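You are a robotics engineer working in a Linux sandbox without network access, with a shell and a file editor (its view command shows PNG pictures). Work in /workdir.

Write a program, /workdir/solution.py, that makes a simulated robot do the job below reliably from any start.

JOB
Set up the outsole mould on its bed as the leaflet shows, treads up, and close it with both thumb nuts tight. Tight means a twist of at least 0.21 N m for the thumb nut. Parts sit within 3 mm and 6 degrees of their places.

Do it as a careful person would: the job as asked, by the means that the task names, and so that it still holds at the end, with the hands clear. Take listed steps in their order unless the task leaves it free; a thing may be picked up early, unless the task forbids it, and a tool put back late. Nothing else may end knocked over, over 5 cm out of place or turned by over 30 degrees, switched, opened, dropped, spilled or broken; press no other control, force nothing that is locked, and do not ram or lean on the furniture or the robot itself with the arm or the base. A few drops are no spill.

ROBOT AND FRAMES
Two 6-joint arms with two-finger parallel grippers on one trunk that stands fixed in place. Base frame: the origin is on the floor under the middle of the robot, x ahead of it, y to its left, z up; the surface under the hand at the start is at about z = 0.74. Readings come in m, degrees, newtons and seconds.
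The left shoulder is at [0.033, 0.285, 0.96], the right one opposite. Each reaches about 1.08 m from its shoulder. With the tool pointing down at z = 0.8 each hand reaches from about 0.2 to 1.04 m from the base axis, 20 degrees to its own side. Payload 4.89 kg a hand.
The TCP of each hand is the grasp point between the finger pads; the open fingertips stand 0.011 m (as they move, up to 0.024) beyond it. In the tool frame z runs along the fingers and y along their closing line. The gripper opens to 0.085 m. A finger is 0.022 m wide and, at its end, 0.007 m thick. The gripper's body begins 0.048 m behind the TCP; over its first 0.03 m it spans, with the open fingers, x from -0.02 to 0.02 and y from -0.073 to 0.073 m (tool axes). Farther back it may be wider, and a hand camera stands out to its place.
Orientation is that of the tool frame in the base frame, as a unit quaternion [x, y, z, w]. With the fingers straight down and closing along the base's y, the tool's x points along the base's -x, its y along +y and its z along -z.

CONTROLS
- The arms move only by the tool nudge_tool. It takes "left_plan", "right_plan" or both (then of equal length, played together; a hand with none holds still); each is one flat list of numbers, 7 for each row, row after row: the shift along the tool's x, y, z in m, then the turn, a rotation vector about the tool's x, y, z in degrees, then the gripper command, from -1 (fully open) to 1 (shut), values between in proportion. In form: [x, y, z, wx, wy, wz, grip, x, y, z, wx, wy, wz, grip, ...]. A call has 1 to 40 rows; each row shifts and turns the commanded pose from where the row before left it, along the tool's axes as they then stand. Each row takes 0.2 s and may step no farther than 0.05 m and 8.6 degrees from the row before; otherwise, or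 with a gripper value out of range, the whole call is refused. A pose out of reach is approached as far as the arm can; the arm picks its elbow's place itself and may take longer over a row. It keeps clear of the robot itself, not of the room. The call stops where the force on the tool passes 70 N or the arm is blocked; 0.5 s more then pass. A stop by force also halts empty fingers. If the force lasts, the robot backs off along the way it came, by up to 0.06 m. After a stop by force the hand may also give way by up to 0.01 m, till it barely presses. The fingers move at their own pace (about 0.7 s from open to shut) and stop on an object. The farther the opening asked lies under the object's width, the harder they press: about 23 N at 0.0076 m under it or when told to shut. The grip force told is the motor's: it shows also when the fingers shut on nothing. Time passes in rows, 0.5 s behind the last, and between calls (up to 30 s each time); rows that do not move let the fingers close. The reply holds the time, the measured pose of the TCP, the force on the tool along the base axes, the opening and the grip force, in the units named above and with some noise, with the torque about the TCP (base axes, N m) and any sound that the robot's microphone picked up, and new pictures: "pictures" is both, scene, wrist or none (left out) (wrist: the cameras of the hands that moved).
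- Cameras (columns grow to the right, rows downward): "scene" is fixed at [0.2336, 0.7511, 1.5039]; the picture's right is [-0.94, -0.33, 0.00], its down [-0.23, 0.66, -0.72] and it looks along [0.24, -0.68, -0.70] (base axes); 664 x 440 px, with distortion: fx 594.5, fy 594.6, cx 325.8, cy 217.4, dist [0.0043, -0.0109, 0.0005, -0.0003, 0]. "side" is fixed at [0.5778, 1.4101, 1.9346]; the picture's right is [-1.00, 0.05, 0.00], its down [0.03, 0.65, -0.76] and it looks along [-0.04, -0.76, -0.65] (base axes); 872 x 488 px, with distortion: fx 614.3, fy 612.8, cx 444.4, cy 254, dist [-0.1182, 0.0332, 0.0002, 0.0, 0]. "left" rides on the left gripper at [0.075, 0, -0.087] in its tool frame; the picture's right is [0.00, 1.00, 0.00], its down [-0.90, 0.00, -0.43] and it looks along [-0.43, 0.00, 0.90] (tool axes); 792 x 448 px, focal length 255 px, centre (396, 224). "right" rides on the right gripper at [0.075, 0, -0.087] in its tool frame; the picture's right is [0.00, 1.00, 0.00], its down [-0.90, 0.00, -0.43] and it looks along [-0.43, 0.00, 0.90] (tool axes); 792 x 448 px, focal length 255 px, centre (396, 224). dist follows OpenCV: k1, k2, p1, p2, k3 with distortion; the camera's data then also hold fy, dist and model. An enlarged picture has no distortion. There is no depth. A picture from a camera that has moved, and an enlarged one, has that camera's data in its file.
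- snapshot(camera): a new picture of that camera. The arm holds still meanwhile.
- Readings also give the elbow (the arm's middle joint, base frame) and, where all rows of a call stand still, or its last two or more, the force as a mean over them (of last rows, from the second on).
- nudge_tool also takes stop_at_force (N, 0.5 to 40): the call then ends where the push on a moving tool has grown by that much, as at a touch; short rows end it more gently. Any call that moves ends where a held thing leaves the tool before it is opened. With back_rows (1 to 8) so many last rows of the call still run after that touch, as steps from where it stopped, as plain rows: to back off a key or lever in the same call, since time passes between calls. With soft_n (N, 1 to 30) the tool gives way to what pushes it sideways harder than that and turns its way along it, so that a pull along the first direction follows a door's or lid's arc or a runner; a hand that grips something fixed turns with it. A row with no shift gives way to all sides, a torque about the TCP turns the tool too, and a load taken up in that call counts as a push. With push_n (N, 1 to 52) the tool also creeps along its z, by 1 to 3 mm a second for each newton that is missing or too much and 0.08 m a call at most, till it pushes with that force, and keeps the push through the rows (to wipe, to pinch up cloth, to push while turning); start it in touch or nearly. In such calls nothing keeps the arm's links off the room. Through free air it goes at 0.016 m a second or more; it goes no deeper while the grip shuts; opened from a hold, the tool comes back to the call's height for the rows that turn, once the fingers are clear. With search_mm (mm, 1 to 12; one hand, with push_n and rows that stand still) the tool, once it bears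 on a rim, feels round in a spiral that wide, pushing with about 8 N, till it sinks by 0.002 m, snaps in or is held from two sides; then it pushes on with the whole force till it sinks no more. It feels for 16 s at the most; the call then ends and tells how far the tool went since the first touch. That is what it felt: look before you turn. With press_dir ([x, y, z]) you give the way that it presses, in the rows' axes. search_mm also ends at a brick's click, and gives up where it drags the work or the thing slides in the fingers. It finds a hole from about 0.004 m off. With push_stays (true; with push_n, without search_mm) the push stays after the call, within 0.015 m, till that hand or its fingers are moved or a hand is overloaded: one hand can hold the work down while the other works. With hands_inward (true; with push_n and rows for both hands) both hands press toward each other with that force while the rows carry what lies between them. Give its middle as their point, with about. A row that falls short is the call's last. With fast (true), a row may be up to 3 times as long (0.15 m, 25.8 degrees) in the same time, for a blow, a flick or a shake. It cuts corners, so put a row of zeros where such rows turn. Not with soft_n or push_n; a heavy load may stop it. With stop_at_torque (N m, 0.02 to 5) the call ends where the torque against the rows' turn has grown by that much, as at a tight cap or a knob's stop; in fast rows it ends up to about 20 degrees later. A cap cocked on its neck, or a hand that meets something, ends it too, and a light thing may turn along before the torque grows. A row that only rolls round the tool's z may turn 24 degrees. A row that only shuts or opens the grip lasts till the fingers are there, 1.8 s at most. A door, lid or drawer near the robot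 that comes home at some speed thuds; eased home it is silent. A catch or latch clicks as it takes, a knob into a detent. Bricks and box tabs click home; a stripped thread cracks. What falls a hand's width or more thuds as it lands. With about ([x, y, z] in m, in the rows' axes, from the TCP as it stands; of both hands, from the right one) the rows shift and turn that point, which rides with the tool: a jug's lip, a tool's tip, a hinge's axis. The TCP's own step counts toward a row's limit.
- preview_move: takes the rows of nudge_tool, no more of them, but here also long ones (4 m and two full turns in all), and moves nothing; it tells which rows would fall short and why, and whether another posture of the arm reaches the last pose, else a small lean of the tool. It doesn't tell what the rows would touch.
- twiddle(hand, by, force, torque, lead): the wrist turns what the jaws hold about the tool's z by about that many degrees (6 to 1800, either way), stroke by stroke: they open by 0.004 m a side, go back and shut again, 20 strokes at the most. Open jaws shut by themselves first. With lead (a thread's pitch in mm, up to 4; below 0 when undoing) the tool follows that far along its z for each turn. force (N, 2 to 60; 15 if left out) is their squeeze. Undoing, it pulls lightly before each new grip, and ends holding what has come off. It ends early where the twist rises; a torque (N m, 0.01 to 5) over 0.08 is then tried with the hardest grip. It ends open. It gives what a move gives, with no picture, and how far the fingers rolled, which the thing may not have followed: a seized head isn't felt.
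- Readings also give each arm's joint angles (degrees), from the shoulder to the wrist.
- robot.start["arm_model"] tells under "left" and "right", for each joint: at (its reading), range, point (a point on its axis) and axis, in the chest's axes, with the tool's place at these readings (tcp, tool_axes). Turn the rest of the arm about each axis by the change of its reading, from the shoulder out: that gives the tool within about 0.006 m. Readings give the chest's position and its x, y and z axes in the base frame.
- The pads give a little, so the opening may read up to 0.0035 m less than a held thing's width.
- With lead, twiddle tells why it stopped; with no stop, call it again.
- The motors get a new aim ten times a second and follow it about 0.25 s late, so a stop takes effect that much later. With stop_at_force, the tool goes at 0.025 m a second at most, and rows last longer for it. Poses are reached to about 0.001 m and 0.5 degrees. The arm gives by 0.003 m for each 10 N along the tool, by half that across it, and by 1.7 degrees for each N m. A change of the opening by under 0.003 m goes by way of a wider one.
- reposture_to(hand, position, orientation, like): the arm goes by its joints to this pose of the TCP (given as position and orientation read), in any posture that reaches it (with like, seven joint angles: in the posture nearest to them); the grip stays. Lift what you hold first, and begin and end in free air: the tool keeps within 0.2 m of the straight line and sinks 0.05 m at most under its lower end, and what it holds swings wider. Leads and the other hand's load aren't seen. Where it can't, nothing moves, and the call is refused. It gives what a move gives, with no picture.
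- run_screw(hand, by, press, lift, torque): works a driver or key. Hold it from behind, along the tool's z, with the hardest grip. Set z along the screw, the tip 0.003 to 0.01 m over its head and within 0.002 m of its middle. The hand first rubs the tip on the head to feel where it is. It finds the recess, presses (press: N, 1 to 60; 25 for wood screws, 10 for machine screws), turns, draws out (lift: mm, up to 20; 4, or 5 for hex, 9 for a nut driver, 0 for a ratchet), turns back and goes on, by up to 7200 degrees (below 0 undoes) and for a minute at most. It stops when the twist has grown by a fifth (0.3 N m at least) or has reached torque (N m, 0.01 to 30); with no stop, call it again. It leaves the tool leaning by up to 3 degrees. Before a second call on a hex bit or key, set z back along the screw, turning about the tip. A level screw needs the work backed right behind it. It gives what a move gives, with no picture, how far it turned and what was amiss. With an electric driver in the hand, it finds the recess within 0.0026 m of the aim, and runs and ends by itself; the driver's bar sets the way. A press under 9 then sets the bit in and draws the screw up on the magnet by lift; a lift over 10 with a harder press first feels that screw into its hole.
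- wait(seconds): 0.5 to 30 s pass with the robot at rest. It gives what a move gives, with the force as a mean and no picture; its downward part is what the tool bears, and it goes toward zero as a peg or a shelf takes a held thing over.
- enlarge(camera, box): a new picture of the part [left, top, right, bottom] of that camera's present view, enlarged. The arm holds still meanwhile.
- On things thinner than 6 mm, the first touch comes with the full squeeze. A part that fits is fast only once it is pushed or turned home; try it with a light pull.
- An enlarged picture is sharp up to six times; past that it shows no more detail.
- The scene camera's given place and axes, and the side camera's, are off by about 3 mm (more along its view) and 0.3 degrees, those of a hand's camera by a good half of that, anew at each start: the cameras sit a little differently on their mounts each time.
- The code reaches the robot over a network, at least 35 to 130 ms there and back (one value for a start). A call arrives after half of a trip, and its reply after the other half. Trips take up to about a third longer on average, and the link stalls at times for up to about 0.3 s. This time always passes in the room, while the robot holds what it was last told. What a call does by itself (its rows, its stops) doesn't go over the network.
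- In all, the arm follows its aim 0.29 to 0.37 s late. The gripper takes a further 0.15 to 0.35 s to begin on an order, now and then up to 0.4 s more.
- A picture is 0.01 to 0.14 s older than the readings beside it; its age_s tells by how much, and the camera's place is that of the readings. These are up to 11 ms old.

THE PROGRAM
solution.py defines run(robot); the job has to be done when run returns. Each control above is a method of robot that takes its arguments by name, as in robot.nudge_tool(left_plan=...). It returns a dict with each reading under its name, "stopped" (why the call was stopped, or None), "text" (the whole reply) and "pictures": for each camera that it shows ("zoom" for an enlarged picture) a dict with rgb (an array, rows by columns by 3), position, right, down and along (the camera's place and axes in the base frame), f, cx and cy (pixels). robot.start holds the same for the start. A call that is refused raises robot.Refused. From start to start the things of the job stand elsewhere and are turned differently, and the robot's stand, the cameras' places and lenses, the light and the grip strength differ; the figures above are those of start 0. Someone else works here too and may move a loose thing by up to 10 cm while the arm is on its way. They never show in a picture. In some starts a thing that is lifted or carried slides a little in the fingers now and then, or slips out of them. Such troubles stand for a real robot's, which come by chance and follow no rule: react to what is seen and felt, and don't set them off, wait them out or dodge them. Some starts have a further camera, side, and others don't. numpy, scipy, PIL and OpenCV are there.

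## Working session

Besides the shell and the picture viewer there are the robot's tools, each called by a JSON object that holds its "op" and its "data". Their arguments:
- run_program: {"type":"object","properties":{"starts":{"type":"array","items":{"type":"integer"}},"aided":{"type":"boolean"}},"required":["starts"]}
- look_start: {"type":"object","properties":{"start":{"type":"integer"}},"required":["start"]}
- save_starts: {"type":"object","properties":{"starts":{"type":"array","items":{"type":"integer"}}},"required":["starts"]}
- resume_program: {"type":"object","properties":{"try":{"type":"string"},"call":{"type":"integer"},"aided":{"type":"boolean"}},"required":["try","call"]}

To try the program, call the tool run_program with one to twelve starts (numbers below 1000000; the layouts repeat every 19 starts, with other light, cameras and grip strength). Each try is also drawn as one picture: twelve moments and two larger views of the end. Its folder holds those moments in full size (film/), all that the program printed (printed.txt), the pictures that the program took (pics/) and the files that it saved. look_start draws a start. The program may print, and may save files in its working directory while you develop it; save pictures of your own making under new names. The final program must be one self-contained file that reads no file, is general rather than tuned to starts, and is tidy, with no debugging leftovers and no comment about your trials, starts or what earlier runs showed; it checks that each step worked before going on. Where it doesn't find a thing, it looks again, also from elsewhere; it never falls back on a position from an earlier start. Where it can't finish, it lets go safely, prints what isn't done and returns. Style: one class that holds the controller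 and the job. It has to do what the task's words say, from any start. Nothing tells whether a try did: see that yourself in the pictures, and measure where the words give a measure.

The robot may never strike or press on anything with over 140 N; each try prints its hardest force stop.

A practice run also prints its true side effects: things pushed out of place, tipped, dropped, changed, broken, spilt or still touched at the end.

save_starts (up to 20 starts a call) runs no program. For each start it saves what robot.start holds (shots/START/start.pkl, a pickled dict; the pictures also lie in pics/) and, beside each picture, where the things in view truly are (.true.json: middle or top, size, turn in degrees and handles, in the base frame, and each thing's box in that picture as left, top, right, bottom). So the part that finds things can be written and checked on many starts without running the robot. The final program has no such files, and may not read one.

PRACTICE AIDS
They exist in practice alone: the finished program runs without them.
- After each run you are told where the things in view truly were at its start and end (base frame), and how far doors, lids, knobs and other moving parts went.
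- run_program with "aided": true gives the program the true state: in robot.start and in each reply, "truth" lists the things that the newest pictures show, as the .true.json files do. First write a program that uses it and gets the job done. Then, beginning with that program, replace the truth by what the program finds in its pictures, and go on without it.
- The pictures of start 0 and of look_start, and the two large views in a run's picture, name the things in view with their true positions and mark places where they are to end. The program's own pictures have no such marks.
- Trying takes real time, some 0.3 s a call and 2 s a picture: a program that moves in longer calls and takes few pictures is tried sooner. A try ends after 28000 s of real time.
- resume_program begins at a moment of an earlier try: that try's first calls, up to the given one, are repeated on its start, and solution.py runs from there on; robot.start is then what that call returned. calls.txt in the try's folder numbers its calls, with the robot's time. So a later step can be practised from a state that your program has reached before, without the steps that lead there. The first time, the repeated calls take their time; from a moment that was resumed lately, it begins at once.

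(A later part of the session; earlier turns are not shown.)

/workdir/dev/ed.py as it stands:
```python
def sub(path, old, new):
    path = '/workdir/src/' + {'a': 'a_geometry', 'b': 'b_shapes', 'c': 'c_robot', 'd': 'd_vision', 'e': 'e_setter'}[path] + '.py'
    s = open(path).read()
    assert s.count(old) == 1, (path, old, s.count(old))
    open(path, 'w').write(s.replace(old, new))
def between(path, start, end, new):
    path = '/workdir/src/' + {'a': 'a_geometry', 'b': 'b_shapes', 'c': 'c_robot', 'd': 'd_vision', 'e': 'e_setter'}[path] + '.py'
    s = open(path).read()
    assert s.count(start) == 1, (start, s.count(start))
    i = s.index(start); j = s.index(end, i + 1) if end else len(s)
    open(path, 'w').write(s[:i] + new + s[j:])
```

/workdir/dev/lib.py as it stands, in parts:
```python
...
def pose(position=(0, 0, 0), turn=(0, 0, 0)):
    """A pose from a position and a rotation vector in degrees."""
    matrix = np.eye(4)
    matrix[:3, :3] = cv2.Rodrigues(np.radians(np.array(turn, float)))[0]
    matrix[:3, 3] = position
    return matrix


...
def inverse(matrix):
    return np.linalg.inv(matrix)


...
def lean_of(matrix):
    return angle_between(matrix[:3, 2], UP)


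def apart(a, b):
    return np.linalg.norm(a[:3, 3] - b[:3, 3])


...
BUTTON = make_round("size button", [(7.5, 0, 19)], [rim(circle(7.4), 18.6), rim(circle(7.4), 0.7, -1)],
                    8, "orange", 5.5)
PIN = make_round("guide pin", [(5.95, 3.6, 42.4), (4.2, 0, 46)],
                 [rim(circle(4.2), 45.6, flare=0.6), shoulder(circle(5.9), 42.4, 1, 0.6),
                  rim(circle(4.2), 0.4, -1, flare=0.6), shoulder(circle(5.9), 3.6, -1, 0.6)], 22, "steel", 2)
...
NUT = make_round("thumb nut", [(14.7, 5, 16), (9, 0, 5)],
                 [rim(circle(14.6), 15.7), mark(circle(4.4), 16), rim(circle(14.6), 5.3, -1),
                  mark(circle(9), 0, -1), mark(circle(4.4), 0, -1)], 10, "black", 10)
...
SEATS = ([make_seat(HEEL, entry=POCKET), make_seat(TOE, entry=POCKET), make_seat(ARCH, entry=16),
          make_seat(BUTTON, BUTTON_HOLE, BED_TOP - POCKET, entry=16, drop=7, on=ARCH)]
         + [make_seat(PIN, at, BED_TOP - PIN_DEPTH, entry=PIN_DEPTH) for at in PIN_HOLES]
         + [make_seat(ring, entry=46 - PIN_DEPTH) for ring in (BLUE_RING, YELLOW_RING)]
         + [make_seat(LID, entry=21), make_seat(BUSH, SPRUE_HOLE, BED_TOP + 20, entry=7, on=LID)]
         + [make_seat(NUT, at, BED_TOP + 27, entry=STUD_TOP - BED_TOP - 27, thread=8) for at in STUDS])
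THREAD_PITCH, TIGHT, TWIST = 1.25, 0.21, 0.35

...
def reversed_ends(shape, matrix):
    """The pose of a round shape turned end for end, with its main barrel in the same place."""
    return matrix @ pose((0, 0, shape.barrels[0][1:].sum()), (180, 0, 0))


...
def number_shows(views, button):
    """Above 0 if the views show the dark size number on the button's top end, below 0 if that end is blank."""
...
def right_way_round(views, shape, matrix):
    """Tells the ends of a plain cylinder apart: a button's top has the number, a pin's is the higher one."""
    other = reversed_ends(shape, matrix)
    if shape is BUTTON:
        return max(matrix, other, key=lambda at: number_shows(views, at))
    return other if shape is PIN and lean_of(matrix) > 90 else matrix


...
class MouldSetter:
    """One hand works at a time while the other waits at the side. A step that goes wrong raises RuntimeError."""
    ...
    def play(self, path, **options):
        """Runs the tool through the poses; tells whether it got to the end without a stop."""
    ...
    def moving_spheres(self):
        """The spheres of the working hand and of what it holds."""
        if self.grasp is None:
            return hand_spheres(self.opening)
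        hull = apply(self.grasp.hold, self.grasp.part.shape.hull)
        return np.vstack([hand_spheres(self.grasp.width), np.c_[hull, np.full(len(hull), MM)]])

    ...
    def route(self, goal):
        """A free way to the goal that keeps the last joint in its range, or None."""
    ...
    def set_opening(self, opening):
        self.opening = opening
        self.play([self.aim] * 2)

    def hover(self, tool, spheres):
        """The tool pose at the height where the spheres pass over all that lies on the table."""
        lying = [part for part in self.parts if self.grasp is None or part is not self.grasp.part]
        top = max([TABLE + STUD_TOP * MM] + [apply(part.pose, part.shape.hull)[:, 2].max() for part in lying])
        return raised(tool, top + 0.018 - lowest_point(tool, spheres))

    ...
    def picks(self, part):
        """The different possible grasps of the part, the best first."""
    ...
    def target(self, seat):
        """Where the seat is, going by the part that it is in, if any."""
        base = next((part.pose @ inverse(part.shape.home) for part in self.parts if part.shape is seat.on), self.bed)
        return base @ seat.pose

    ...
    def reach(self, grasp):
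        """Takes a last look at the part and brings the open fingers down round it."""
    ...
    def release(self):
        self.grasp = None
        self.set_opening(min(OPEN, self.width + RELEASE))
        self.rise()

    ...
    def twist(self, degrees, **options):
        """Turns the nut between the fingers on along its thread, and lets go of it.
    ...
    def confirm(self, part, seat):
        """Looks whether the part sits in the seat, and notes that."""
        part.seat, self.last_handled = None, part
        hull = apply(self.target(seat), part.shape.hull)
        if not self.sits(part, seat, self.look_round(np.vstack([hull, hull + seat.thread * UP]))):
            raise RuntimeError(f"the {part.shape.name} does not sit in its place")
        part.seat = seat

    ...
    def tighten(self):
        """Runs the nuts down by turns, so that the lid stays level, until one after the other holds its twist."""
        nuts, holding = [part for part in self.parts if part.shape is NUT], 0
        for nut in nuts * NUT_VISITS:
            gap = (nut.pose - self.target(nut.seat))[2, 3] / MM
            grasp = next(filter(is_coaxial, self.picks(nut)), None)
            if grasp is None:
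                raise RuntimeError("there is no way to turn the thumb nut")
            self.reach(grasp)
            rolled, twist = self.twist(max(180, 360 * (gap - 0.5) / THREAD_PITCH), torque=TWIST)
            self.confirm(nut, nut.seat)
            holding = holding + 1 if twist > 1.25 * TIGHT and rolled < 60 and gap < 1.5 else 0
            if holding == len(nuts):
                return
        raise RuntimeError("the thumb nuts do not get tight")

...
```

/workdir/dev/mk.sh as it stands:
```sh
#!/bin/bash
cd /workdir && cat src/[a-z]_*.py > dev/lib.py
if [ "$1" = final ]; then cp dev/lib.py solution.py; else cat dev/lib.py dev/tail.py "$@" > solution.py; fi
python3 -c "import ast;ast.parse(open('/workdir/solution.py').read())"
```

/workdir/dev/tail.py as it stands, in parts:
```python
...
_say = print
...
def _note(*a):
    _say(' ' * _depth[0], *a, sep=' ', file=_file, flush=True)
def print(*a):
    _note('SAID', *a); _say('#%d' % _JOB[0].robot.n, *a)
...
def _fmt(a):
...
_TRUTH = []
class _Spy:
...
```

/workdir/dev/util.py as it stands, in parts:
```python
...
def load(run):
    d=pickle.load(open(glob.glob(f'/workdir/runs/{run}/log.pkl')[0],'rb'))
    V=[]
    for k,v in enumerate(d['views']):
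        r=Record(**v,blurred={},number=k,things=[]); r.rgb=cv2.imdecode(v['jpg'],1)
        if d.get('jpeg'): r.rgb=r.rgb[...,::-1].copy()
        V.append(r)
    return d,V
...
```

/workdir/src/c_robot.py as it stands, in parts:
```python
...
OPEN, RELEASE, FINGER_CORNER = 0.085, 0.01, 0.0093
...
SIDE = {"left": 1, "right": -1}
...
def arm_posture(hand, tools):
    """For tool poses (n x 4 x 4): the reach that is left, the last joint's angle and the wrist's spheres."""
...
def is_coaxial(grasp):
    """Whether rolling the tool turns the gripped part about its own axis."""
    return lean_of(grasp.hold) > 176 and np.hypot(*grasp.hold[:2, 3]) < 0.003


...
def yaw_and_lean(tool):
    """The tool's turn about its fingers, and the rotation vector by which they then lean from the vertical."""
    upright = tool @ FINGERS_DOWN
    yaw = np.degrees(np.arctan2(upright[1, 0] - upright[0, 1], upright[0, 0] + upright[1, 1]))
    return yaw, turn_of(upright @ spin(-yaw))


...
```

```bash
cd /workdir/dev; cat > /tmp/e1.py <<'EOF'
from ed import *
sub('d','''    other = reversed_ends(shape, matrix)
    if shape is BUTTON:
        return max(matrix, other, key=lambda at: number_shows(views, at))
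    return other if shape is PIN and lean_of(matrix) > 90 else matrix''','''    if shape is BUTTON:
        return max(matrix, reversed_ends(shape, matrix), key=lambda at: number_shows(views, at))
    return reversed_ends(shape, matrix) if shape is PIN and lean_of(matrix) > 90 else matrix''')
EOF
PYTHONPATH=.:$PYTHONPATH python3 /tmp/e1.py
cat > mkres.py <<'EOF'
"""mkres.py RUN CALL -> /tmp/state.py with resume_job(robot): the job as it stood at the last saved state at or before CALL"""
import pickle,sys,numpy as np
d=pickle.load(open(f'/workdir/runs/{sys.argv[1]}/log.pkl','rb'))
s=[s for s in d['states'] if s['call']<=int(sys.argv[2])][-1]
print([(x['call'],x['step']) for x in d['states']]); print('state at',s['call'],s['step'])
L=lambda m:'np.array(%r)'%np.round(m,7).tolist()
st=pickle.load(open('/workdir/shots/0/start.pkl','rb'))
open('/tmp/state.py','w').write(f'''
def resume_job(robot, hand={s['hand']!r}):
    spy = _Spy(robot)
    spy.start = dict(robot.start); spy.start['pictures'] = {{h: robot.snapshot(camera=h)['pictures'][h] for h in SIDE}}
    j = MouldSetter(spy)
    j.hand = hand; j.aim = j.tool; j.opening = j.width
    j.bed = {L(s['bed'])}
    j.mounts = {{'left': {L(s['mounts']['left'])}, 'right': {L(s['mounts']['right'])}}}
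    shapes = {{seat.shape.name: seat.shape for seat in SEATS}}
    j.parts = [{', '.join('Record(shape=shapes[%r], pose=%s, seat=%s)'%(n,L(p),'None' if i is None else 'SEATS[%d]'%i) for n,p,i in s['parts'])}]
    j.last_handled = {'None' if not s['last'] else 'min((p for p in j.parts if p.shape.name == %r), key=lambda p: apart(p.pose, %s), default=None)'%(s['last'][0],L(s['last'][1]))}
    return j
def dump(j):
    _pk.dump(dict(views=_LOG, states=_STATES, bed=j.bed, mounts=j.mounts, jpeg=True, parts=[(p.shape.name, p.pose) for p in j.parts]), open('log.pkl', 'wb'))
''')
EOF
python3 mkres.py 014_start106 340; grep -n "twidd" ../runs/014_start106/log.txt | cut -c1-120; sed -n 320,326p ../runs/014_start106/calls.txt | cut -c1-200
cat > x_nut3.py <<'EOF'
def run(robot):
    j = resume_job(robot); R = j.robot
    nuts = [p for p in j.parts if p.shape is NUT]
    def true_yaw(nut):
        j.confirm(nut, nut.seat)
        T = _TRUTH[0]; T = T['things'] if isinstance(T, dict) else T
        t = min((t for t in T if t['name'] == 'thumb nut'), key=lambda t: np.linalg.norm(np.array(t['centre']) - nut.pose[:3, 3]))
        _say('   true yaw', t['yaw'], 'gap %.2f' % ((nut.pose - j.target(nut.seat))[2, 3] * 1e3))
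    def tq(n=3):
        T = []
        for _ in range(n):
            j.reading = R.wait(seconds=0.5); T.append(j.reading[j.hand + '_torque'][2])
        return np.round(T, 2)
    def go(nut, roll):
        g = [g for g in j.picks(nut) if is_coaxial(g)]
        g = min(g, key=lambda g: g.cost + abs(arm_posture(g.hand, (nut.pose @ inverse(g.hold))[None])[1][0] - roll) / 30)
        j.reach(g)
    def roll(step, n, **k):
        y0 = yaw_and_lean(j.tool)[0]
        j.play([j.aim @ pose((0, 0, 1.25e-3 * step * i / 360), (0, 0, step * i)) for i in range(1, n + 1)], **k)
        _say('  roll', step, n, k, 'went %.1f' % (y0 - yaw_and_lean(j.tool)[0]), j.reading['stopped'], j.reading[j.hand + '_torque'], tq(), 'w %.1f' % (j.width * 1e3))
        return j.reading['stopped']
    for nut in nuts:
        go(nut, 0); _say('run down', j.twist(850, torque=0.35)); true_yaw(nut)
    a, b = nuts
    for k in range(6):
        go(a, -60); j.set_opening(0); _say('A', k, tq())
        roll(4, 30, stop_at_torque=0.3)
        j.release(); true_yaw(a)
    for k in range(7):
        go(b, 0); r = j.twist(360, torque=0.35, force=60); _say('B', k, r, [l for l in _file_tail()]); true_yaw(b)
    for nut in nuts:
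        go(nut, 60); j.set_opening(0); _say('C', tq())
        for k in range(10):
            roll(-1.5, 1)
        j.release(); true_yaw(nut)
    go(a, 0); j.set_opening(0); _say('D', tq())
    for k in range(20):
        roll(2, 1)
    j.release(); true_yaw(a)
    dump(j)
def _file_tail():
    return [l[-90:] for l in open('log.txt').read().split('\n') if 'twidd' in l][-1:]
EOF
./mk.sh /tmp/state.py dev/x_nut3.py
```

```text
[(33, 'survey'), (66, 'fill'), (84, 'fill'), (101, 'fill'), (131, 'fill'), (148, 'fill'), (165, 'fill'), (182, 'fill'), (199, 'fill'), (216, 'fill'), (234, 'fill'), (257, 'fill'), (274, 'fill'), (291, 'fill'), (309, 'fill'), (327, 'tighten')]
state at 327 tighten
849:       #303 t=684 twidd l 0 {'by': 1080, 'lead': 1.25} -> <[569.9 118.  827.6] [-165.2    0.1   -0.2]> w=45.0 g=0 F=
904:       #321 t=783 twidd l 0 {'by': 1080, 'lead': 1.25} -> <[ 569.7 -118.2  823. ] [170.1   0.4  -0.6]> w=43.5 g=0 F=
932:      #331 t=856 twidd l 0 {'by': np.float64(831.1345361762881), 'lead': 1.25, 'torque': 0.35} -> <[570.  118.  822.
958:      #341 t=927 twidd l 0 {'by': np.float64(867.297774751629), 'lead': 1.25, 'torque': 0.35} -> <[ 569.6 -118.   82
984:      #351 t=965 twidd l 0 {'by': np.float64(321.6711954891648), 'lead': 1.25, 'torque': 0.35} -> <[569.9 117.7 822.
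1010:      #361 t=1002 twidd l 0 {'by': np.float64(243.30565296932795), 'lead': 1.25, 'torque': 0.35} -> <[ 570.  -118.5
1036:      #371 t=1033 twidd l 0 {'by': 180, 'lead': 1.25, 'torque': 0.35} -> <[569.7 118.3 820.2] [-37.4  -0.1   0. ]> 
1062:      #381 t=1062 twidd l 0 {'by': 180, 'lead': 1.25, 'torque': 0.35} -> <[ 570.1 -118.2  822.7] [-49.   -0.1  -0.3
320 717.0 s nudge_tool
321 783.1 s twiddle
322 784.4 s nudge_tool
323 786.5 s nudge_tool
324 788.6 s nudge_tool
325 788.6 s enlarge
326 790.7 s nudge_tool
```

{"op": "resume_program", "data": {"try": "014_start106", "call": 327, "aided": true}}

```text
start 106: the program ran to its end; ended at 1556 s after 393 calls; force stops 0; side effects: none; picture: runs/015_start106/film.png
truly, at the start (base frame, m): heel tread insert middle [0.477, -0.286, 0.748], turned 69.0 degrees; arch tread insert middle [0.48, -0.452, 0.748], turned -57.0 degrees; toe tread insert middle [0.358, -0.394, 0.748], turned -57.0 degrees; size button middle [0.399, -0.259, 0.75], turned 180.0 degrees; guide pin middle [0.369, -0.1, 0.763], turned -142.0 degrees; guide pin middle [0.539, -0.273, 0.763], turned -147.0 degrees; guide pin middle [0.711, -0.328, 0.763], turned -120.0 degrees; guide pin middle [0.644, -0.31, 0.763], turned -156.0 degrees; side ring middle [0.492, 0.318, 0.75], turned -91.0 degrees; side ring middle [0.625, 0.252, 0.75], turned -89.0 degrees; mould lid middle [0.825, 0.258, 0.757], turned -14.0 degrees; sprue bush middle [0.41, -0.06, 0.749], turned 93.0 degrees; thumb nut middle [0.692, -0.059, 0.748], turned -118.0 degrees; thumb nut middle [0.562, -0.172, 0.748], turned 71.0 degrees
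truly, at the end (base frame, m): heel tread insert middle [0.57, 0.056, 0.767], turned -90.0 degrees; arch tread insert middle [0.571, 0.0, 0.767], turned -90.0 degrees; toe tread insert middle [0.571, -0.055, 0.767], turned -90.0 degrees; size button middle [0.57, 0.0, 0.769], turned -150.0 degrees; guide pin middle [0.617, 0.078, 0.776], turned -146.0 degrees; guide pin middle [0.617, -0.078, 0.776], turned -11.0 degrees; guide pin middle [0.523, 0.078, 0.776], turned -103.0 degrees; guide pin middle [0.524, -0.078, 0.776], turned -124.0 degrees; side ring middle [0.54, 0.0, 0.775], turned -90.0 degrees; side ring middle [0.602, 0.0, 0.775], turned -90.0 degrees; mould lid middle [0.571, -0.001, 0.801], turned -90.0 degrees; sprue bush middle [0.571, 0.059, 0.795], turned 108.0 degrees; thumb nut middle [0.57, 0.118, 0.8], turned -155.0 degrees; thumb nut middle [0.57, -0.118, 0.8], turned 98.0 degrees; leaflet middle [0.865, -0.061, 0.873], turned -90.0 degrees
 went -1.1 None [0.05, 0.09, -0.51] [-0.14 -0.31 -0.06] w 29.4
  roll -1.5 1 {} went -0.7 None [-0.15, 0.05, -0.47] [-0.46 -0.12 -0.25] w 29.4
   true yaw -154.0 gap 0.30
C [-0.05 -0.03  0.06]
  roll -1.5 1 {} went -0.8 None [-0.1, 0.11, -0.3] [-0.21 -0.06 -0.02] w 29.7
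  roll -1.5 1 {} went -0.7 None [-0.16, 0.0, -0.27] [-0.12 -0.08  0.08] w 29.7
  roll -1.5 1 {} went -1.2 None [-0.01, -0.03, -0.22] [-0.15 -0.01  0.09] w 29.7
  roll -1.5 1 {} went -0.7 None [-0.23, 0.08, -0.18] [-0.04  0.08 -0.02] w 29.7
  roll -1.5 1 {} went -1.4 None [-0.12, 0.11, -0.18] [-0.17 -0.06  0.1 ] w 29.6
  roll -1.5 1 {} went -1.2 None [0.02, 0.04, -0.2] [-0.04  0.    0.13] w 29.6
  roll -1.5 1 {} went -1.0 None [0.06, 0.0, -0.12] [-0.09  0.04  0.02] w 29.6
  roll -1.5 1 {} went -0.9 None [0.01, 0.0, -0.14] [0.02 0.04 0.12] w 29.6
  roll -1.5 1 {} went -1.6 None [0.14, -0.06, 0.03] [0.12 0.13 0.09] w 29.2
  roll -1.5 1 {} went -0.8 None [0.01, -0.02, -0.08] [0.06 0.11 0.11] w 29.2
   true yaw 98.0 gap 0.13
D [0.35 0.41 0.4 ]
  roll 2 1 {} went 1.0 None [0.02, -0.06, 0.53] [0.35 0.32 0.32] w 29.1
  roll 2 1 {} went 1.6 None [0.02, -0.01, 0.48] [0.26 0.32 0.41] w 29.5
  roll 2 1 {} went 1.6 None [-0.09, 0.1, 0.47] [0.2  0.17 0.32] w 29.5
  roll 2 1 {} went 1.4 None [0.03, 0.04, 0.5] [0.38 0.3  0.19] w 29.5
  roll 2 1 {} went 1.9 None [-0.11, 0.1, 0.4] [0.28 0.31 0.28] w 30.0
  roll 2 1 {} went 1.3 None [0.13, -0.09, 0.43] [0.33 0.03 0.03] w 30.0
  roll 2 1 {} went 1.4 None [0.08, -0.04, 0.35] [0.08 0.1  0.12] w 30.0
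  roll 2 1 {} went 1.6 None [-0.07, 0.09, 0.24] [ 0.21 -0.03  0.03] w 30.0
  roll 2 1 {} went 1.8 None [-0.1, 0.02, 0.24] [ 0.22  0.11 -0.04] w 30.0
  roll 2 1 {} went 1.7 None [0.03, 0.02, 0.2] [ 0.09 -0.01 -0.1 ] w 29.8
  roll 2 1 {} went 1.2 None [-0.06, 0.05, 0.14] [ 0.11 -0.08 -0.19] w 29.8
  roll 2 1 {} went 1.7 None [0.01, -0.05, 0.15] [ 0.07 -0.23 -0.11] w 29.3
  roll 2 1 {} went 1.6 None [0.31, -0.13, -0.02] [ 0.03 -0.24 -0.29] w 29.3
  roll 2 1 {} went 1.5 None [0.15, -0.07, 0.02] [-0.26 -0.09 -0.32] w 28.6
  roll 2 1 {} went 1.2 None [0.12, -0.02, 0.15] [-0.03  0.   -0.06] w 28.6
  roll 2 1 {} went 1.3 None [-0.08, 0.01, 0.34] [0.33 0.12 0.31] w 28.4
  roll 2 1 {} went 1.1 None [0.02, -0.16, 0.5] [0.32 0.29 0.36] w 28.7
  roll 2 1 {} went 1.5 None [0.07, 0.01, 0.68] [0.44 0.36 0.39] w 29.3
  roll 2 1 {} went 1.2 None [0.1, 0.02, 0.62] [0.46 0.3  0.25] w 29.3
  roll 2 1 {} went 1.4 None [0.09, -0.08, 0.5] [0.41 0.37 0.29] w 29.5
   true yaw -155.0 gap 0.04
```

```bash
cd /workdir/runs/015_start106; head -52 printed.txt | cut -c1-230
```

```text
run down (850.0, 0.0)
   true yaw 157.0 gap 1.07
run down (850.0, 0.0)
   true yaw 5.0 gap 0.44
A 0 [-0.03  0.01 -0.02]
  roll 4 30 {'stop_at_torque': 0.3} went 119.9 None [0.09, 0.21, 0.01] [ 0.01 -0.02 -0.07] w 29.3
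   true yaw 38.0 gap 0.63
A 1 [-0.02 -0.06 -0.01]
  roll 4 30 {'stop_at_torque': 0.3} went 119.9 None [-0.03, 0.01, 0.02] [0.02 0.03 0.03] w 29.9
   true yaw -82.0 gap 0.22
A 2 [ 0.03 -0.01  0.02]
  roll 4 30 {'stop_at_torque': 0.3} went 63.0 stopped in row 17 (left hand): the torque grew by the amount asked; the commanded pose is now the measured one [0.0, 0.02, 0.01] [ 0.04 -0.01  0.1 ] w 29.3
   true yaw -146.0 gap 0.17
A 3 [-0.01 -0.01  0.02]
  roll 4 30 {'stop_at_torque': 0.3} went 1.7 stopped in row 3 (left hand): the torque grew by the amount asked; the commanded pose is now the measured one [0.05, -0.01, -0.19] [-0.08  0.08  0.05] w 29.5
   true yaw -149.0 gap 0.39
A 4 [0.02 0.1  0.03]
  roll 4 30 {'stop_at_torque': 0.3} went 1.4 stopped in row 2 (left hand): the torque grew by the amount asked; the commanded pose is now the measured one [-0.01, 0.03, -0.15] [0.01 0.18 0.19] w 29.2
   true yaw -153.0 gap 0.29
A 5 [0.11 0.19 0.24]
  roll 4 30 {'stop_at_torque': 0.3} went 5.2 stopped in row 3 (left hand): the torque grew by the amount asked; the commanded pose is now the measured one [-0.01, 0.03, -0.09] [0.1  0.27 0.24] w 29.2
   true yaw -159.0 gap 0.30
B 0 (253.0, 0.35) ['.07, -0.01, 0.01] T=[0.02, -0.05, 0.0] the twist at the wrist rose to the torque asked for']
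   true yaw 96.0 gap 0.30
B 1 (16.0, 0.35) ['.02, 0.25, 0.02] T=[0.03, 0.03, -0.01] the twist at the wrist rose to the torque asked for']
   true yaw 96.0 gap 0.34
B 2 (16.0, 0.35) ['.16, 0.01, -0.09] T=[-0.02, 0.0, 0.01] the twist at the wrist rose to the torque asked for']
   true yaw 96.0 gap 0.43
B 3 (17.0, 0.35) ['0.06, 0.0, -0.1] T=[0.0, -0.02, -0.04] the twist at the wrist rose to the torque asked for']
   true yaw 96.0 gap -0.00
B 4 (16.0, 0.35) ['-0.13, -0.07, 0.16] T=[0.04, 0.0, 0.0] the twist at the wrist rose to the torque asked for']
   true yaw 96.0 gap -0.00
B 5 (16.0, 0.35) ['05, -0.11, 0.05] T=[0.0, -0.03, -0.01] the twist at the wrist rose to the torque asked for']
   true yaw 96.0 gap 0.36
B 6 (16.0, 0.35) ['.18, -0.23, 0.08] T=[0.0, -0.01, 0.03] the twist at the wrist rose to the torque asked for']
   true yaw 96.0 gap 0.38
C [ 0.11 -0.05  0.  ]
  roll -1.5 1 {} went -0.5 None [-0.16, 0.07, -0.3] [-0.15 -0.18 -0.21] w 28.3
  roll -1.5 1 {} went -0.9 None [-0.22, 0.05, -0.43] [-0.09 -0.17 -0.3 ] w 28.8
  roll -1.5 1 {} went -0.9 None [0.12, 0.1, -0.57] [-0.29 -0.21 -0.09] w 28.8
  roll -1.5 1 {} went -0.8 None [-0.31, 0.03, -0.6] [-0.4  -0.5  -0.39] w 28.8
  roll -1.5 1 {} went -0.8 None [-0.04, 0.0, -0.68] [-0.61 -0.35 -0.35] w 29.3
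  roll -1.5 1 {} went -0.9 None [-0.09, 0.03, -0.62] [-0.56 -0.37 -0.24] w 29.3
  roll -1.5 1 {} went -1.0 None [-0.08, 0.03, -0.55] [-0.41 -0.38 -0.25] w 29.3
  roll -1.5 1 {} went -1.0 None [-0.01, 0.03, -0.57] [-0.34 -0.05 -0.35] w 29.4
  roll -1.5 1 {} went -1.1 None [0.05, 0.09, -0.51] [-0.14 -0.31 -0.06] w 29.4
  roll -1.5 1 {} went -0.7 None [-0.15, 0.05, -0.47] [-0.46 -0.12 -0.25] w 29.4
   true yaw -154.0 gap 0.30
C [-0.05 -0.03  0.06]
  roll -1.5 1 {} went -0.8 None [-0.1, 0.11, -0.3] [-0.21 -0.06 -0.02] w 29.7
  roll -1.5 1 {} went -0.7 None [-0.16, 0.0, -0.27] [-0.12 -0.08  0.08] w 29.7
  roll -1.5 1 {} went -1.2 None [-0.01, -0.03, -0.22] [-0.15 -0.01  0.09] w 29.7
```

```bash
cd /workdir/dev; cat > /tmp/e1.py <<'EOF'
from ed import *
sub('b','1.25, 0.21, 0.35','1.25, 0.21, 0.4')
sub('e','''            rolled, twist = self.twist(max(180, 360 * (gap - 0.5) / THREAD_PITCH), torque=TWIST)
            self.confirm(nut, nut.seat)
            holding = holding + 1 if twist > 1.25 * TIGHT and rolled < 60 and gap < 1.5 else 0''','''            down = gap < 1.5
            rolled, twist = self.twist(720 if down else 360 * (gap - 0.5) / THREAD_PITCH, torque=TWIST, force=60)
            self.confirm(nut, nut.seat)
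            holding = holding + 1 if down and twist > 1.25 * TIGHT and rolled < 180 else 0''')
EOF
PYTHONPATH=.:$PYTHONPATH python3 /tmp/e1.py
cat > x_drop.py <<'EOF'
_put = MouldSetter.put
_DROPS = {}
def _dput(self, plan, entry, force):
    rng = _DROPS.setdefault('rng', np.random.default_rng(int(abs(self.bed[0, 3]) * 1e7) % 100000))
    shape = self.grasp.part.shape
    n = sum(map(self.is_filled, SEATS))
    if n not in _DROPS and len(_DROPS) < 5 and rng.random() < (0.2 if shape is PIN else 0.45 if shape.round else 0.2):
        _DROPS[n] = 1
        goal, cost = plan()
        path = self.route(self.hover(goal @ inverse(self.grasp.hold), self.moving_spheres()))
        k = int(len(path) * rng.uniform(0.1, 1.0))
        self.play(path[:k + 1])
        _note('DROP', shape.name, _fmt(self.tool))
        grasp, self.grasp = self.grasp, None
        self.opening = min(OPEN, self.width + 0.006); self.play([self.aim] * 3)
        self.grasp = grasp; self.opening = 0; self.play([self.aim] * 3)
    return _put(self, plan, entry, force)
MouldSetter.put = _dput
EOF
./mk.sh dev/x_drop.py
```

```text
(no output)
```

{"op": "run_program", "data": {"starts": [103,108,109,110,111,112,113,114], "aided": true}}

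```text
start 103: the program ran to its end; ended at 10191 s after 1917 calls; force stops 0; side effects: none; picture: runs/016_start103/film.png
truly, at the start (base frame, m): heel tread insert middle [0.415, -0.462, 0.748], turned 31.0 degrees; arch tread insert middle [0.703, -0.098, 0.748], turned 140.0 degrees; toe tread insert middle [0.644, -0.507, 0.748], turned 72.0 degrees; size button middle [0.469, -0.194, 0.75], turned -131.0 degrees; guide pin middle [0.463, -0.244, 0.763], turned -159.0 degrees; guide pin middle [0.445, 0.023, 0.763], turned -105.0 degrees; guide pin middle [0.56, -0.188, 0.763], turned -137.0 degrees; guide pin middle [0.561, -0.249, 0.763], turned 20.0 degrees; side ring middle [0.445, 0.18, 0.75], turned 2.0 degrees; side ring middle [0.658, 0.376, 0.75], turned -92.0 degrees; mould lid middle [0.807, 0.359, 0.757], turned 106.0 degrees; sprue bush middle [0.343, -0.071, 0.749], turned 54.0 degrees; thumb nut middle [0.415, -0.031, 0.748], turned -19.0 degrees; thumb nut middle [0.69, -0.278, 0.748], turned 90.0 degrees; leaflet middle [0.879, -0.08, 0.873], turned -89.0 degrees
truly, at the end (base frame, m): heel tread insert middle [0.569, 0.055, 0.767], turned -90.0 degrees; arch tread insert middle [0.57, 0.0, 0.767], turned -90.0 degrees; toe tread insert middle [0.571, -0.056, 0.767], turned -89.0 degrees; size button middle [0.57, -0.001, 0.769], turned -137.0 degrees; guide pin middle [0.523, -0.078, 0.776], turned -139.0 degrees; guide pin middle [0.523, 0.078, 0.776], turned -135.0 degrees; guide pin middle [0.617, 0.078, 0.776], turned -124.0 degrees; guide pin middle [0.617, -0.078, 0.776], turned -16.0 degrees; side ring middle [0.539, 0.0, 0.775], turned -90.0 degrees; side ring middle [0.601, -0.001, 0.775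], turned -90.0 degrees; mould lid middle [0.569, 0.0, 0.801], turned -90.0 degrees; sprue bush middle [0.569, 0.06, 0.795], turned 70.0 degrees; thumb nut middle [0.57, 0.118, 0.8], turned -37.0 degrees; thumb nut middle [0.57, -0.118, 0.8], turned 70.0 degrees; heel pod middle [0.495, 0.58, 0.747], turned -90.0 degrees; light module middle [0.565, 0.565, 0.747], turned -82.0 degrees
#195 Looking again: the guide pin does not go down into its place.
#285 Looking again: the guide pin slipped out of the fingers.
#396 Looking again: the lid slipped out of the fingers.
#512 Looking again: the thumb nut slipped out of the fingers.
#751 Looking again: the thumb nuts do not get tight.
#945 Looking again: the thumb nuts do not get tight.
#1139 Looking again: the thumb nuts do not get tight.
#1333 Looking again: the thumb nuts do not get tight.
#1527 Looking again: the thumb nuts do not get tight.
#1721 Looking again: the thumb nuts do not get tight.
#1915 Stopping: the thumb nuts do not get tight.
#1917 Not done: the thumb nuts are not tight.

start 108: the program ran to its end; ended at 539 s after 313 calls; force stops 0; side effects: none; picture: runs/016_start108/film.png
truly, at the start (base frame, m): heel tread insert middle [0.72, -0.138, 0.748], turned -96.0 degrees; arch tread insert middle [0.462, -0.452, 0.748], turned 31.0 degrees; toe tread insert middle [0.579, -0.519, 0.748], turned 122.0 degrees; size button middle [0.334, -0.113, 0.75], turned -178.0 degrees; guide pin middle [0.687, -0.363, 0.763], turned 29.0 degrees; guide pin middle [0.404, -0.124, 0.763], turned 130.0 degrees; guide pin middle [0.334, -0.192, 0.763], turned -170.0 degrees; guide pin middle [0.457, -0.165, 0.763], turned 136.0 degrees; side ring middle [0.399, 0.196, 0.75], turned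 41.0 degrees; side ring middle [0.773, 0.432, 0.75], turned 176.0 degrees; mould lid middle [0.773, 0.226, 0.757], turned -179.0 degrees; sprue bush middle [0.511, -0.333, 0.749], turned 161.0 degrees; thumb nut middle [0.662, -0.496, 0.748], turned -90.0 degrees; thumb nut middle [0.464, -0.071, 0.748], turned 22.0 degrees
truly, at the end (base frame, m): heel tread insert middle [0.571, 0.055, 0.767], turned -90.0 degrees; arch tread insert middle [0.459, -0.45, 0.748], turned 33.0 degrees; toe tread insert middle [0.554, -0.536, 0.748], turned -114.0 degrees; size button middle [0.334, -0.113, 0.75], turned -178.0 degrees; guide pin middle [0.687, -0.363, 0.763], turned 29.0 degrees; guide pin middle [0.404, -0.124, 0.763], turned 130.0 degrees; guide pin middle [0.334, -0.192, 0.763], turned -170.0 degrees; guide pin middle [0.457, -0.165, 0.763], turned 136.0 degrees; side ring middle [0.399, 0.196, 0.75], turned 41.0 degrees; side ring middle [0.773, 0.432, 0.75], turned 176.0 degrees; mould lid middle [0.773, 0.226, 0.757], turned -179.0 degrees; sprue bush middle [0.511, -0.333, 0.749], turned 161.0 degrees; thumb nut middle [0.662, -0.496, 0.748], turned -90.0 degrees; thumb nut middle [0.464, -0.071, 0.748], turned 22.0 degrees; heel pod middle [0.495, 0.58, 0.747], turned -90.0 degrees; light module middle [0.565, 0.565, 0.747], turned -82.0 degrees
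#93 Looking again: the toe insert slipped out of the fingers.
#141 Looking again: there is no way to grip the toe insert.
#175 Looking again: there is no way to grip the toe insert.
#209 Looking again: there is no way to grip the toe insert.
#243 Looking again: there is no way to grip the toe insert.
#277 Looking again: there is no way to grip the toe insert.
#311 Stopping: there is no way to grip the toe insert.
#313 Not done: the toe insert is not in its place; the arch insert is not in its place; the size button is not in its place; the guide pin is not in its place; the guide pin is not in its place; the guide pin is not in its place; the guide pin is not in its place; the blue side ring is not in its place; the yellow side ring is not in its place; the lid is not in its place; the sprue bush is not in its place; the thumb nut is not in its place; the thumb nut is not in its place; the thumb nuts are not tight.

start 109: the program ran to its end; ended at 969 s after 446 calls; force stops 0; side effects: none; picture: runs/016_start109/film.png
truly, at the start (base frame, m): heel tread insert middle [0.465, -0.105, 0.748], turned -105.0 degrees; arch tread insert middle [0.512, -0.371, 0.748], turned 125.0 degrees; toe tread insert middle [0.447, -0.492, 0.748], turned -171.0 degrees; size button middle [0.747, -0.125, 0.75], turned 13.0 degrees; guide pin middle [0.685, -0.203, 0.763], turned 91.0 degrees; guide pin middle [0.726, -0.386, 0.763], turned -15.0 degrees; guide pin middle [0.766, -0.429, 0.763], turned 14.0 degrees; guide pin middle [0.464, -0.173, 0.763], turned 60.0 degrees; side ring middle [0.462, 0.258, 0.75], turned 82.0 degrees; side ring middle [0.661, 0.255, 0.75], turned -84.0 degrees; mould lid middle [0.846, 0.321, 0.757], turned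 -122.0 degrees; sprue bush middle [0.644, -0.548, 0.749], turned 144.0 degrees; thumb nut middle [0.518, -0.256, 0.748], turned -77.0 degrees; thumb nut middle [0.605, -0.226, 0.748], turned 116.0 degrees
truly, at the end (base frame, m): heel tread insert middle [0.62, 0.005, 0.767], turned -90.0 degrees; arch tread insert middle [0.569, -0.466, 0.748], turned -35.0 degrees; toe tread insert middle [0.621, -0.105, 0.767], turned -90.0 degrees; size button middle [0.747, -0.125, 0.75], turned 13.0 degrees; guide pin middle [0.685, -0.203, 0.763], turned 91.0 degrees; guide pin middle [0.726, -0.386, 0.763], turned -15.0 degrees; guide pin middle [0.766, -0.429, 0.763], turned 14.0 degrees; guide pin middle [0.464, -0.173, 0.763], turned 60.0 degrees; side ring middle [0.462, 0.258, 0.75], turned 82.0 degrees; side ring middle [0.661, 0.255, 0.75], turned -84.0 degrees; mould lid middle [0.846, 0.321, 0.757], turned -122.0 degrees; sprue bush middle [0.644, -0.548, 0.749], turned 144.0 degrees; thumb nut middle [0.518, -0.256, 0.748], turned -77.0 degrees; thumb nut middle [0.605, -0.226, 0.748], turned 116.0 degrees; heel pod middle [0.545, 0.53, 0.747], turned -90.0 degrees; heel pod middle [0.55, 0.59, 0.747], turned -90.0 degrees
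#75 Looking again: the heel insert slipped out of the fingers.
#161 Looking again: the arch insert slipped out of the fingers.
#209 Looking again: the arch insert was not found.
#256 Looking again: the arch insert was not found.
#303 Looking again: the arch insert was not found.
#350 Looking again: the arch insert was not found.
#397 Looking again: the arch insert was not found.
#444 Stopping: the arch insert was not found.
#446 Not done: the arch insert is not in its place; the size button is not in its place; the guide pin is not in its place; the guide pin is not in its place; the guide pin is not in its place; the guide pin is not in its place; the blue side ring is not in its place; the yellow side ring is not in its place; the lid is not in its place; the sprue bush is not in its place; the thumb nut is not in its place; the thumb nut is not in its place; the thumb nuts are not tight.

start 110: the program ran to its end; ended at 1425 s after 521 calls; force stops 0; side effects: none; picture: runs/016_start110/film.png
truly, at the start (base frame, m): heel tread insert middle [0.459, -0.017, 0.748], turned 178.0 degrees; arch tread insert middle [0.573, -0.493, 0.748], turned 48.0 degrees; toe tread insert middle [0.317, -0.225, 0.748], turned 134.0 degrees; size button middle [0.729, -0.098, 0.75], turned -152.0 degrees; guide pin middle [0.331, -0.374, 0.763], turned -164.0 degrees; guide pin middle [0.724, 0.037, 0.763], turned -35.0 degrees; guide pin middle [0.708, -0.187, 0.763], turned -67.0 degrees; guide pin middle [0.746, -0.337, 0.763], turned -149.0 degrees; side ring middle [0.361, 0.126, 0.75], turned 46.0 degrees; side ring middle [0.574, 0.278, 0.75], turned 66.0 degrees; mould lid middle [0.764, 0.319, 0.757], turned -93.0 degrees; sprue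 bush middle [0.534, -0.406, 0.749], turned -106.0 degrees; thumb nut middle [0.558, -0.286, 0.748], turned 168.0 degrees; thumb nut middle [0.486, -0.199, 0.748], turned 18.0 degrees; leaflet middle [0.879, -0.07, 0.873], turned -90.0 degrees; trial outsole middle [0.865, -0.389, 0.744], turned -4.0 degrees
truly, at the end (base frame, m): heel tread insert middle [0.57, 0.055, 0.767], turned -90.0 degrees; arch tread insert middle [0.57, 0.001, 0.767], turned -90.0 degrees; toe tread insert middle [0.571, -0.055, 0.767], turned -90.0 degrees; size button middle [0.569, 0.001, 0.769], turned -141.0 degrees; guide pin middle [0.523, 0.078, 0.776], turned -162.0 degrees; guide pin middle [0.617, 0.078, 0.776], turned -34.0 degrees; guide pin middle [0.617, -0.078, 0.776], turned -98.0 degrees; guide pin middle [0.523, -0.078, 0.776], turned -119.0 degrees; side ring middle [0.539, 0.0, 0.775], turned -90.0 degrees; side ring middle [0.601, 0.001, 0.775], turned -90.0 degrees; mould lid middle [0.571, 0.0, 0.801], turned -90.0 degrees; sprue bush middle [0.571, 0.06, 0.795], turned -61.0 degrees; thumb nut middle [0.57, 0.118, 0.8], turned 144.0 degrees; thumb nut middle [0.57, -0.118, 0.8], turned -11.0 degrees; heel pod middle [0.495, 0.58, 0.747], turned -90.0 degrees; light module middle [0.565, 0.565, 0.747], turned -82.0 degrees
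#136 Looking again: the size button is not between the fingers.
#193 Looking again: the size button slipped out of the fingers.
#521 The mould is set up and closed.

start 111: the program ran to its end; ended at 957 s after 451 calls; force stops 0; side effects: none; picture: runs/016_start111/film.png
truly, at the start (base frame, m): heel tread insert middle [0.81, -0.505, 0.748], turned 131.0 degrees; arch tread insert middle [0.631, -0.427, 0.748], turned 20.0 degrees; toe tread insert middle [0.575, -0.302, 0.748], turned -73.0 degrees; size button middle [0.478, -0.23, 0.75], turned -146.0 degrees; guide pin middle [0.518, -0.144, 0.763], turned -68.0 degrees; guide pin middle [0.43, -0.326, 0.763], turned 123.0 degrees; guide pin middle [0.787, -0.389, 0.763], turned 178.0 degrees; guide pin middle [0.823, -0.302, 0.763], turned 132.0 degrees; side ring middle [0.549, 0.19, 0.75], turned 107.0 degrees; side ring middle [0.68, 0.15, 0.75], turned -101.0 degrees; mould lid middle [0.854, 0.222, 0.757], turned -71.0 degrees; sprue bush middle [0.611, -0.579, 0.749], turned -11.0 degrees; thumb nut middle [0.651, -0.328, 0.748], turned -159.0 degrees; thumb nut middle [0.463, -0.504, 0.748], turned 161.0 degrees
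truly, at the end (base frame, m): heel tread insert middle [0.667, -0.369, 0.755], turned 36.0 degrees; arch tread insert middle [0.631, -0.428, 0.748], turned 22.0 degrees; toe tread insert middle [0.575, -0.302, 0.748], turned -73.0 degrees; size button middle [0.478, -0.23, 0.75], turned -146.0 degrees; guide pin middle [0.518, -0.144, 0.763], turned -68.0 degrees; guide pin middle [0.43, -0.326, 0.763], turned 123.0 degrees; guide pin middle [0.787, -0.37, 0.746], turned -179.0 degrees; guide pin middle [0.823, -0.302, 0.763], turned 132.0 degrees; side ring middle [0.549, 0.19, 0.75], turned 107.0 degrees; side ring middle [0.68, 0.15, 0.75], turned -101.0 degrees; mould lid middle [0.854, 0.222, 0.757], turned -71.0 degrees; sprue bush middle [0.611, -0.579, 0.749], turned -11.0 degrees; thumb nut middle [0.65, -0.327, 0.748], turned -159.0 degrees; thumb nut middle [0.463, -0.504, 0.748], turned 161.0 degrees; heel pod middle [0.595, 0.48, 0.747], turned -90.0 degrees; heel pod middle [0.6, 0.54, 0.747], turned -90.0 degrees
#74 Looking again: the heel insert slipped out of the fingers.
#160 Looking again: the heel insert was not found.
#219 Looking again: the heel insert was not found.
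#278 Looking again: the heel insert was not found.
#331 Looking again: the heel insert was not found.
#390 Looking again: the heel insert was not found.
#449 Stopping: the heel insert was not found.
#451 Not done: the heel insert is not in its place; the toe insert is not in its place; the arch insert is not in its place; the size button is not in its place; the guide pin is not in its place; the guide pin is not in its place; the guide pin is not in its place; the guide pin is not in its place; the blue side ring is not in its place; the yellow side ring is not in its place; the lid is not in its place; the sprue bush is not in its place; the thumb nut is not in its place; the thumb nut is not in its place; the thumb nuts are not tight.

start 112: the program ran to its end; ended at 1053 s after 535 calls; force stops 0; side effects: none; picture: runs/016_start112/film.png
truly, at the start (base frame, m): heel tread insert middle [0.483, -0.239, 0.748], turned 16.0 degrees; arch tread insert middle [0.331, -0.272, 0.748], turned 5.0 degrees; toe tread insert middle [0.426, -0.427, 0.748], turned -52.0 degrees; size button middle [0.569, -0.359, 0.75], turned -64.0 degrees; guide pin middle [0.47, -0.072, 0.746], turned 107.0 degrees; guide pin middle [0.392, -0.025, 0.763], turned 58.0 degrees; guide pin middle [0.668, -0.225, 0.763], turned -140.0 degrees; guide pin middle [0.702, -0.544, 0.763], turned -20.0 degrees; side ring middle [0.383, 0.309, 0.75], turned 110.0 degrees; side ring middle [0.524, 0.228, 0.75], turned -94.0 degrees; mould lid middle [0.799, 0.271, 0.757], turned -128.0 degrees; sprue bush middle [0.696, -0.088, 0.749], turned -43.0 degrees; thumb nut middle [0.398, -0.12, 0.748], turned 163.0 degrees; thumb nut middle [0.655, -0.381, 0.748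], turned -157.0 degrees
truly, at the end (base frame, m): heel tread insert middle [0.57, 0.006, 0.767], turned -90.0 degrees; arch tread insert middle [0.57, -0.049, 0.767], turned -90.0 degrees; toe tread insert middle [0.571, -0.106, 0.767], turned -90.0 degrees; size button middle [0.571, -0.047, 0.78], turned -25.0 degrees; guide pin middle [0.47, -0.072, 0.746], turned 107.0 degrees; guide pin middle [0.392, -0.025, 0.763], turned 58.0 degrees; guide pin middle [0.668, -0.225, 0.763], turned -140.0 degrees; guide pin middle [0.702, -0.544, 0.763], turned -20.0 degrees; side ring middle [0.383, 0.309, 0.75], turned 110.0 degrees; side ring middle [0.524, 0.228, 0.75], turned -94.0 degrees; mould lid middle [0.799, 0.271, 0.757], turned -128.0 degrees; sprue bush middle [0.696, -0.088, 0.749], turned -43.0 degrees; thumb nut middle [0.398, -0.12, 0.748], turned 163.0 degrees; thumb nut middle [0.655, -0.381, 0.748], turned -157.0 degrees; heel pod middle [0.495, 0.53, 0.747], turned -90.0 degrees; heel pod middle [0.5, 0.59, 0.747], turned -90.0 degrees
#78 Looking again: the heel insert is not between the fingers.
#174 Looking again: the arch insert slipped out of the fingers.
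#241 Looking again: the arch insert is not between the fingers.
#315 Looking again: the size button slipped out of the fingers.
#363 Looking again: there is no way to grip the size button.
#397 Looking again: there is no way to grip the size button.
#431 Looking again: there is no way to grip the size button.
#465 Looking again: there is no way to grip the size button.
#499 Looking again: there is no way to grip the size button.
#533 Stopping: there is no way to grip the size button.
#535 Not done: the size button is not in its place; the guide pin is not in its place; the guide pin is not in its place; the guide pin is not in its place; the guide pin is not in its place; the blue side ring is not in its place; the yellow side ring is not in its place; the lid is not in its place; the sprue bush is not in its place; the thumb nut is not in its place; the thumb nut is not in its place; the thumb nuts are not tight.

start 113: the program ran to its end; ended at 1662 s after 845 calls; force stops 0; side effects: none; picture: runs/016_start113/film.png
truly, at the start (base frame, m): heel tread insert middle [0.76, -0.519, 0.748], turned 19.0 degrees; arch tread insert middle [0.382, -0.319, 0.748], turned -55.0 degrees; toe tread insert middle [0.553, -0.515, 0.748], turned 153.0 degrees; size button middle [0.71, -0.058, 0.75], turned 100.0 degrees; guide pin middle [0.471, 0.02, 0.763], turned -165.0 degrees; guide pin middle [0.648, -0.202, 0.763], turned 55.0 degrees; guide pin middle [0.608, -0.329, 0.763], turned -29.0 degrees; guide pin middle [0.548, -0.385, 0.763], turned -30.0 degrees; side ring middle [0.443, 0.141, 0.75], turned -9.0 degrees; side ring middle [0.635, 0.218, 0.75], turned -81.0 degrees; mould lid middle [0.865, 0.256, 0.757], turned 114.0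 degrees; sprue bush middle [0.556, -0.281, 0.749], turned 102.0 degrees; thumb nut middle [0.756, -0.02, 0.748], turned -162.0 degrees; thumb nut middle [0.768, -0.234, 0.748], turned 0.0 degrees
truly, at the end (base frame, m): heel tread insert middle [0.62, 0.005, 0.767], turned -90.0 degrees; arch tread insert middle [0.621, -0.049, 0.767], turned -90.0 degrees; toe tread insert middle [0.621, -0.106, 0.767], turned -90.0 degrees; size button middle [0.621, -0.049, 0.769], turned 117.0 degrees; guide pin middle [0.667, -0.128, 0.776], turned 148.0 degrees; guide pin middle [0.573, -0.128, 0.776], turned 106.0 degrees; guide pin middle [0.573, 0.028, 0.776], turned 1.0 degrees; guide pin middle [0.667, 0.028, 0.776], turned 14.0 degrees; side ring middle [0.589, -0.05, 0.775], turned -90.0 degrees; side ring middle [0.652, -0.051, 0.775], turned -90.0 degrees; mould lid middle [0.62, -0.051, 0.802], turned -90.0 degrees; sprue bush middle [0.62, 0.008, 0.795], turned 72.0 degrees; thumb nut middle [0.756, -0.02, 0.748], turned -162.0 degrees; thumb nut middle [0.667, 0.062, 0.779], turned 179.0 degrees; heel pod middle [0.545, 0.53, 0.747], turned -90.0 degrees; heel pod middle [0.55, 0.59, 0.747], turned -90.0 degrees
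#72 Looking again: the heel insert slipped out of the fingers.
#136 Looking again: the heel insert slipped out of the fingers.
#325 Looking again: the guide pin slipped out of the fingers.
#449 Looking again: the yellow side ring slipped out of the fingers.
#546 Looking again: the sprue bush slipped out of the fingers.
#619 Looking again: the thumb nut slipped out of the fingers.
#673 Looking again: there is no way to grip the thumb nut.
#707 Looking again: there is no way to grip the thumb nut.
#741 Looking again: there is no way to grip the thumb nut.
#775 Looking again: there is no way to grip the thumb nut.
#809 Looking again: there is no way to grip the thumb nut.
#843 Stopping: there is no way to grip the thumb nut.
#845 Not done: the thumb nut is not in its place; the thumb nut is not in its place; the thumb nuts are not tight.

start 114: the program ran to its end; ended at 1642 s after 624 calls; force stops 0; side effects: none; picture: runs/016_start114/film.png
truly, at the start (base frame, m): heel tread insert middle [0.383, -0.089, 0.748], turned -128.0 degrees; arch tread insert middle [0.529, -0.299, 0.748], turned -95.0 degrees; toe tread insert middle [0.374, -0.45, 0.748], turned -14.0 degrees; size button middle [0.719, -0.097, 0.75], turned 171.0 degrees; guide pin middle [0.484, -0.039, 0.763], turned 42.0 degrees; guide pin middle [0.665, -0.321, 0.763], turned 28.0 degrees; guide pin middle [0.68, -0.379, 0.763], turned 44.0 degrees; guide pin middle [0.734, -0.25, 0.763], turned -146.0 degrees; side ring middle [0.352, 0.132, 0.75], turned 139.0 degrees; side ring middle [0.59, 0.26, 0.75], turned -120.0 degrees; mould lid middle [0.789, 0.319, 0.757], turned 103.0 degrees; sprue bush middle [0.418, -0.199, 0.749], turned 7.0 degrees; thumb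 nut middle [0.682, -0.191, 0.748], turned -12.0 degrees; thumb nut middle [0.448, -0.265, 0.748], turned 47.0 degrees; trial outsole middle [0.866, -0.389, 0.744], turned -4.0 degrees; trial outsole middle [0.866, -0.489, 0.744], turned 5.0 degrees
truly, at the end (base frame, m): heel tread insert middle [0.57, 0.056, 0.767], turned -89.0 degrees; arch tread insert middle [0.57, 0.0, 0.767], turned -90.0 degrees; toe tread insert middle [0.571, -0.055, 0.767], turned -90.0 degrees; size button middle [0.57, 0.0, 0.769], turned 139.0 degrees; guide pin middle [0.523, -0.078, 0.776], turned 72.0 degrees; guide pin middle [0.617, -0.078, 0.776], turned -1.0 degrees; guide pin middle [0.523, 0.078, 0.776], turned 59.0 degrees; guide pin middle [0.617, 0.078, 0.776], turned -117.0 degrees; side ring middle [0.539, 0.0, 0.775], turned -90.0 degrees; side ring middle [0.601, 0.0, 0.775], turned -90.0 degrees; mould lid middle [0.57, 0.0, 0.801], turned -90.0 degrees; sprue bush middle [0.57, 0.06, 0.795], turned 50.0 degrees; thumb nut middle [0.57, -0.118, 0.8], turned -42.0 degrees; thumb nut middle [0.57, 0.118, 0.8], turned 17.0 degrees; heel pod middle [0.495, 0.58, 0.747], turned -90.0 degrees; light module middle [0.565, 0.565, 0.747], turned -82.0 degrees
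#93 Looking again: the toe insert slipped out of the fingers.
#180 Looking again: the arch insert slipped out of the fingers.
#253 Looking again: the size button slipped out of the fingers.
#454 Looking again: the sprue bush slipped out of the fingers.
#624 The mould is set up and closed.
```

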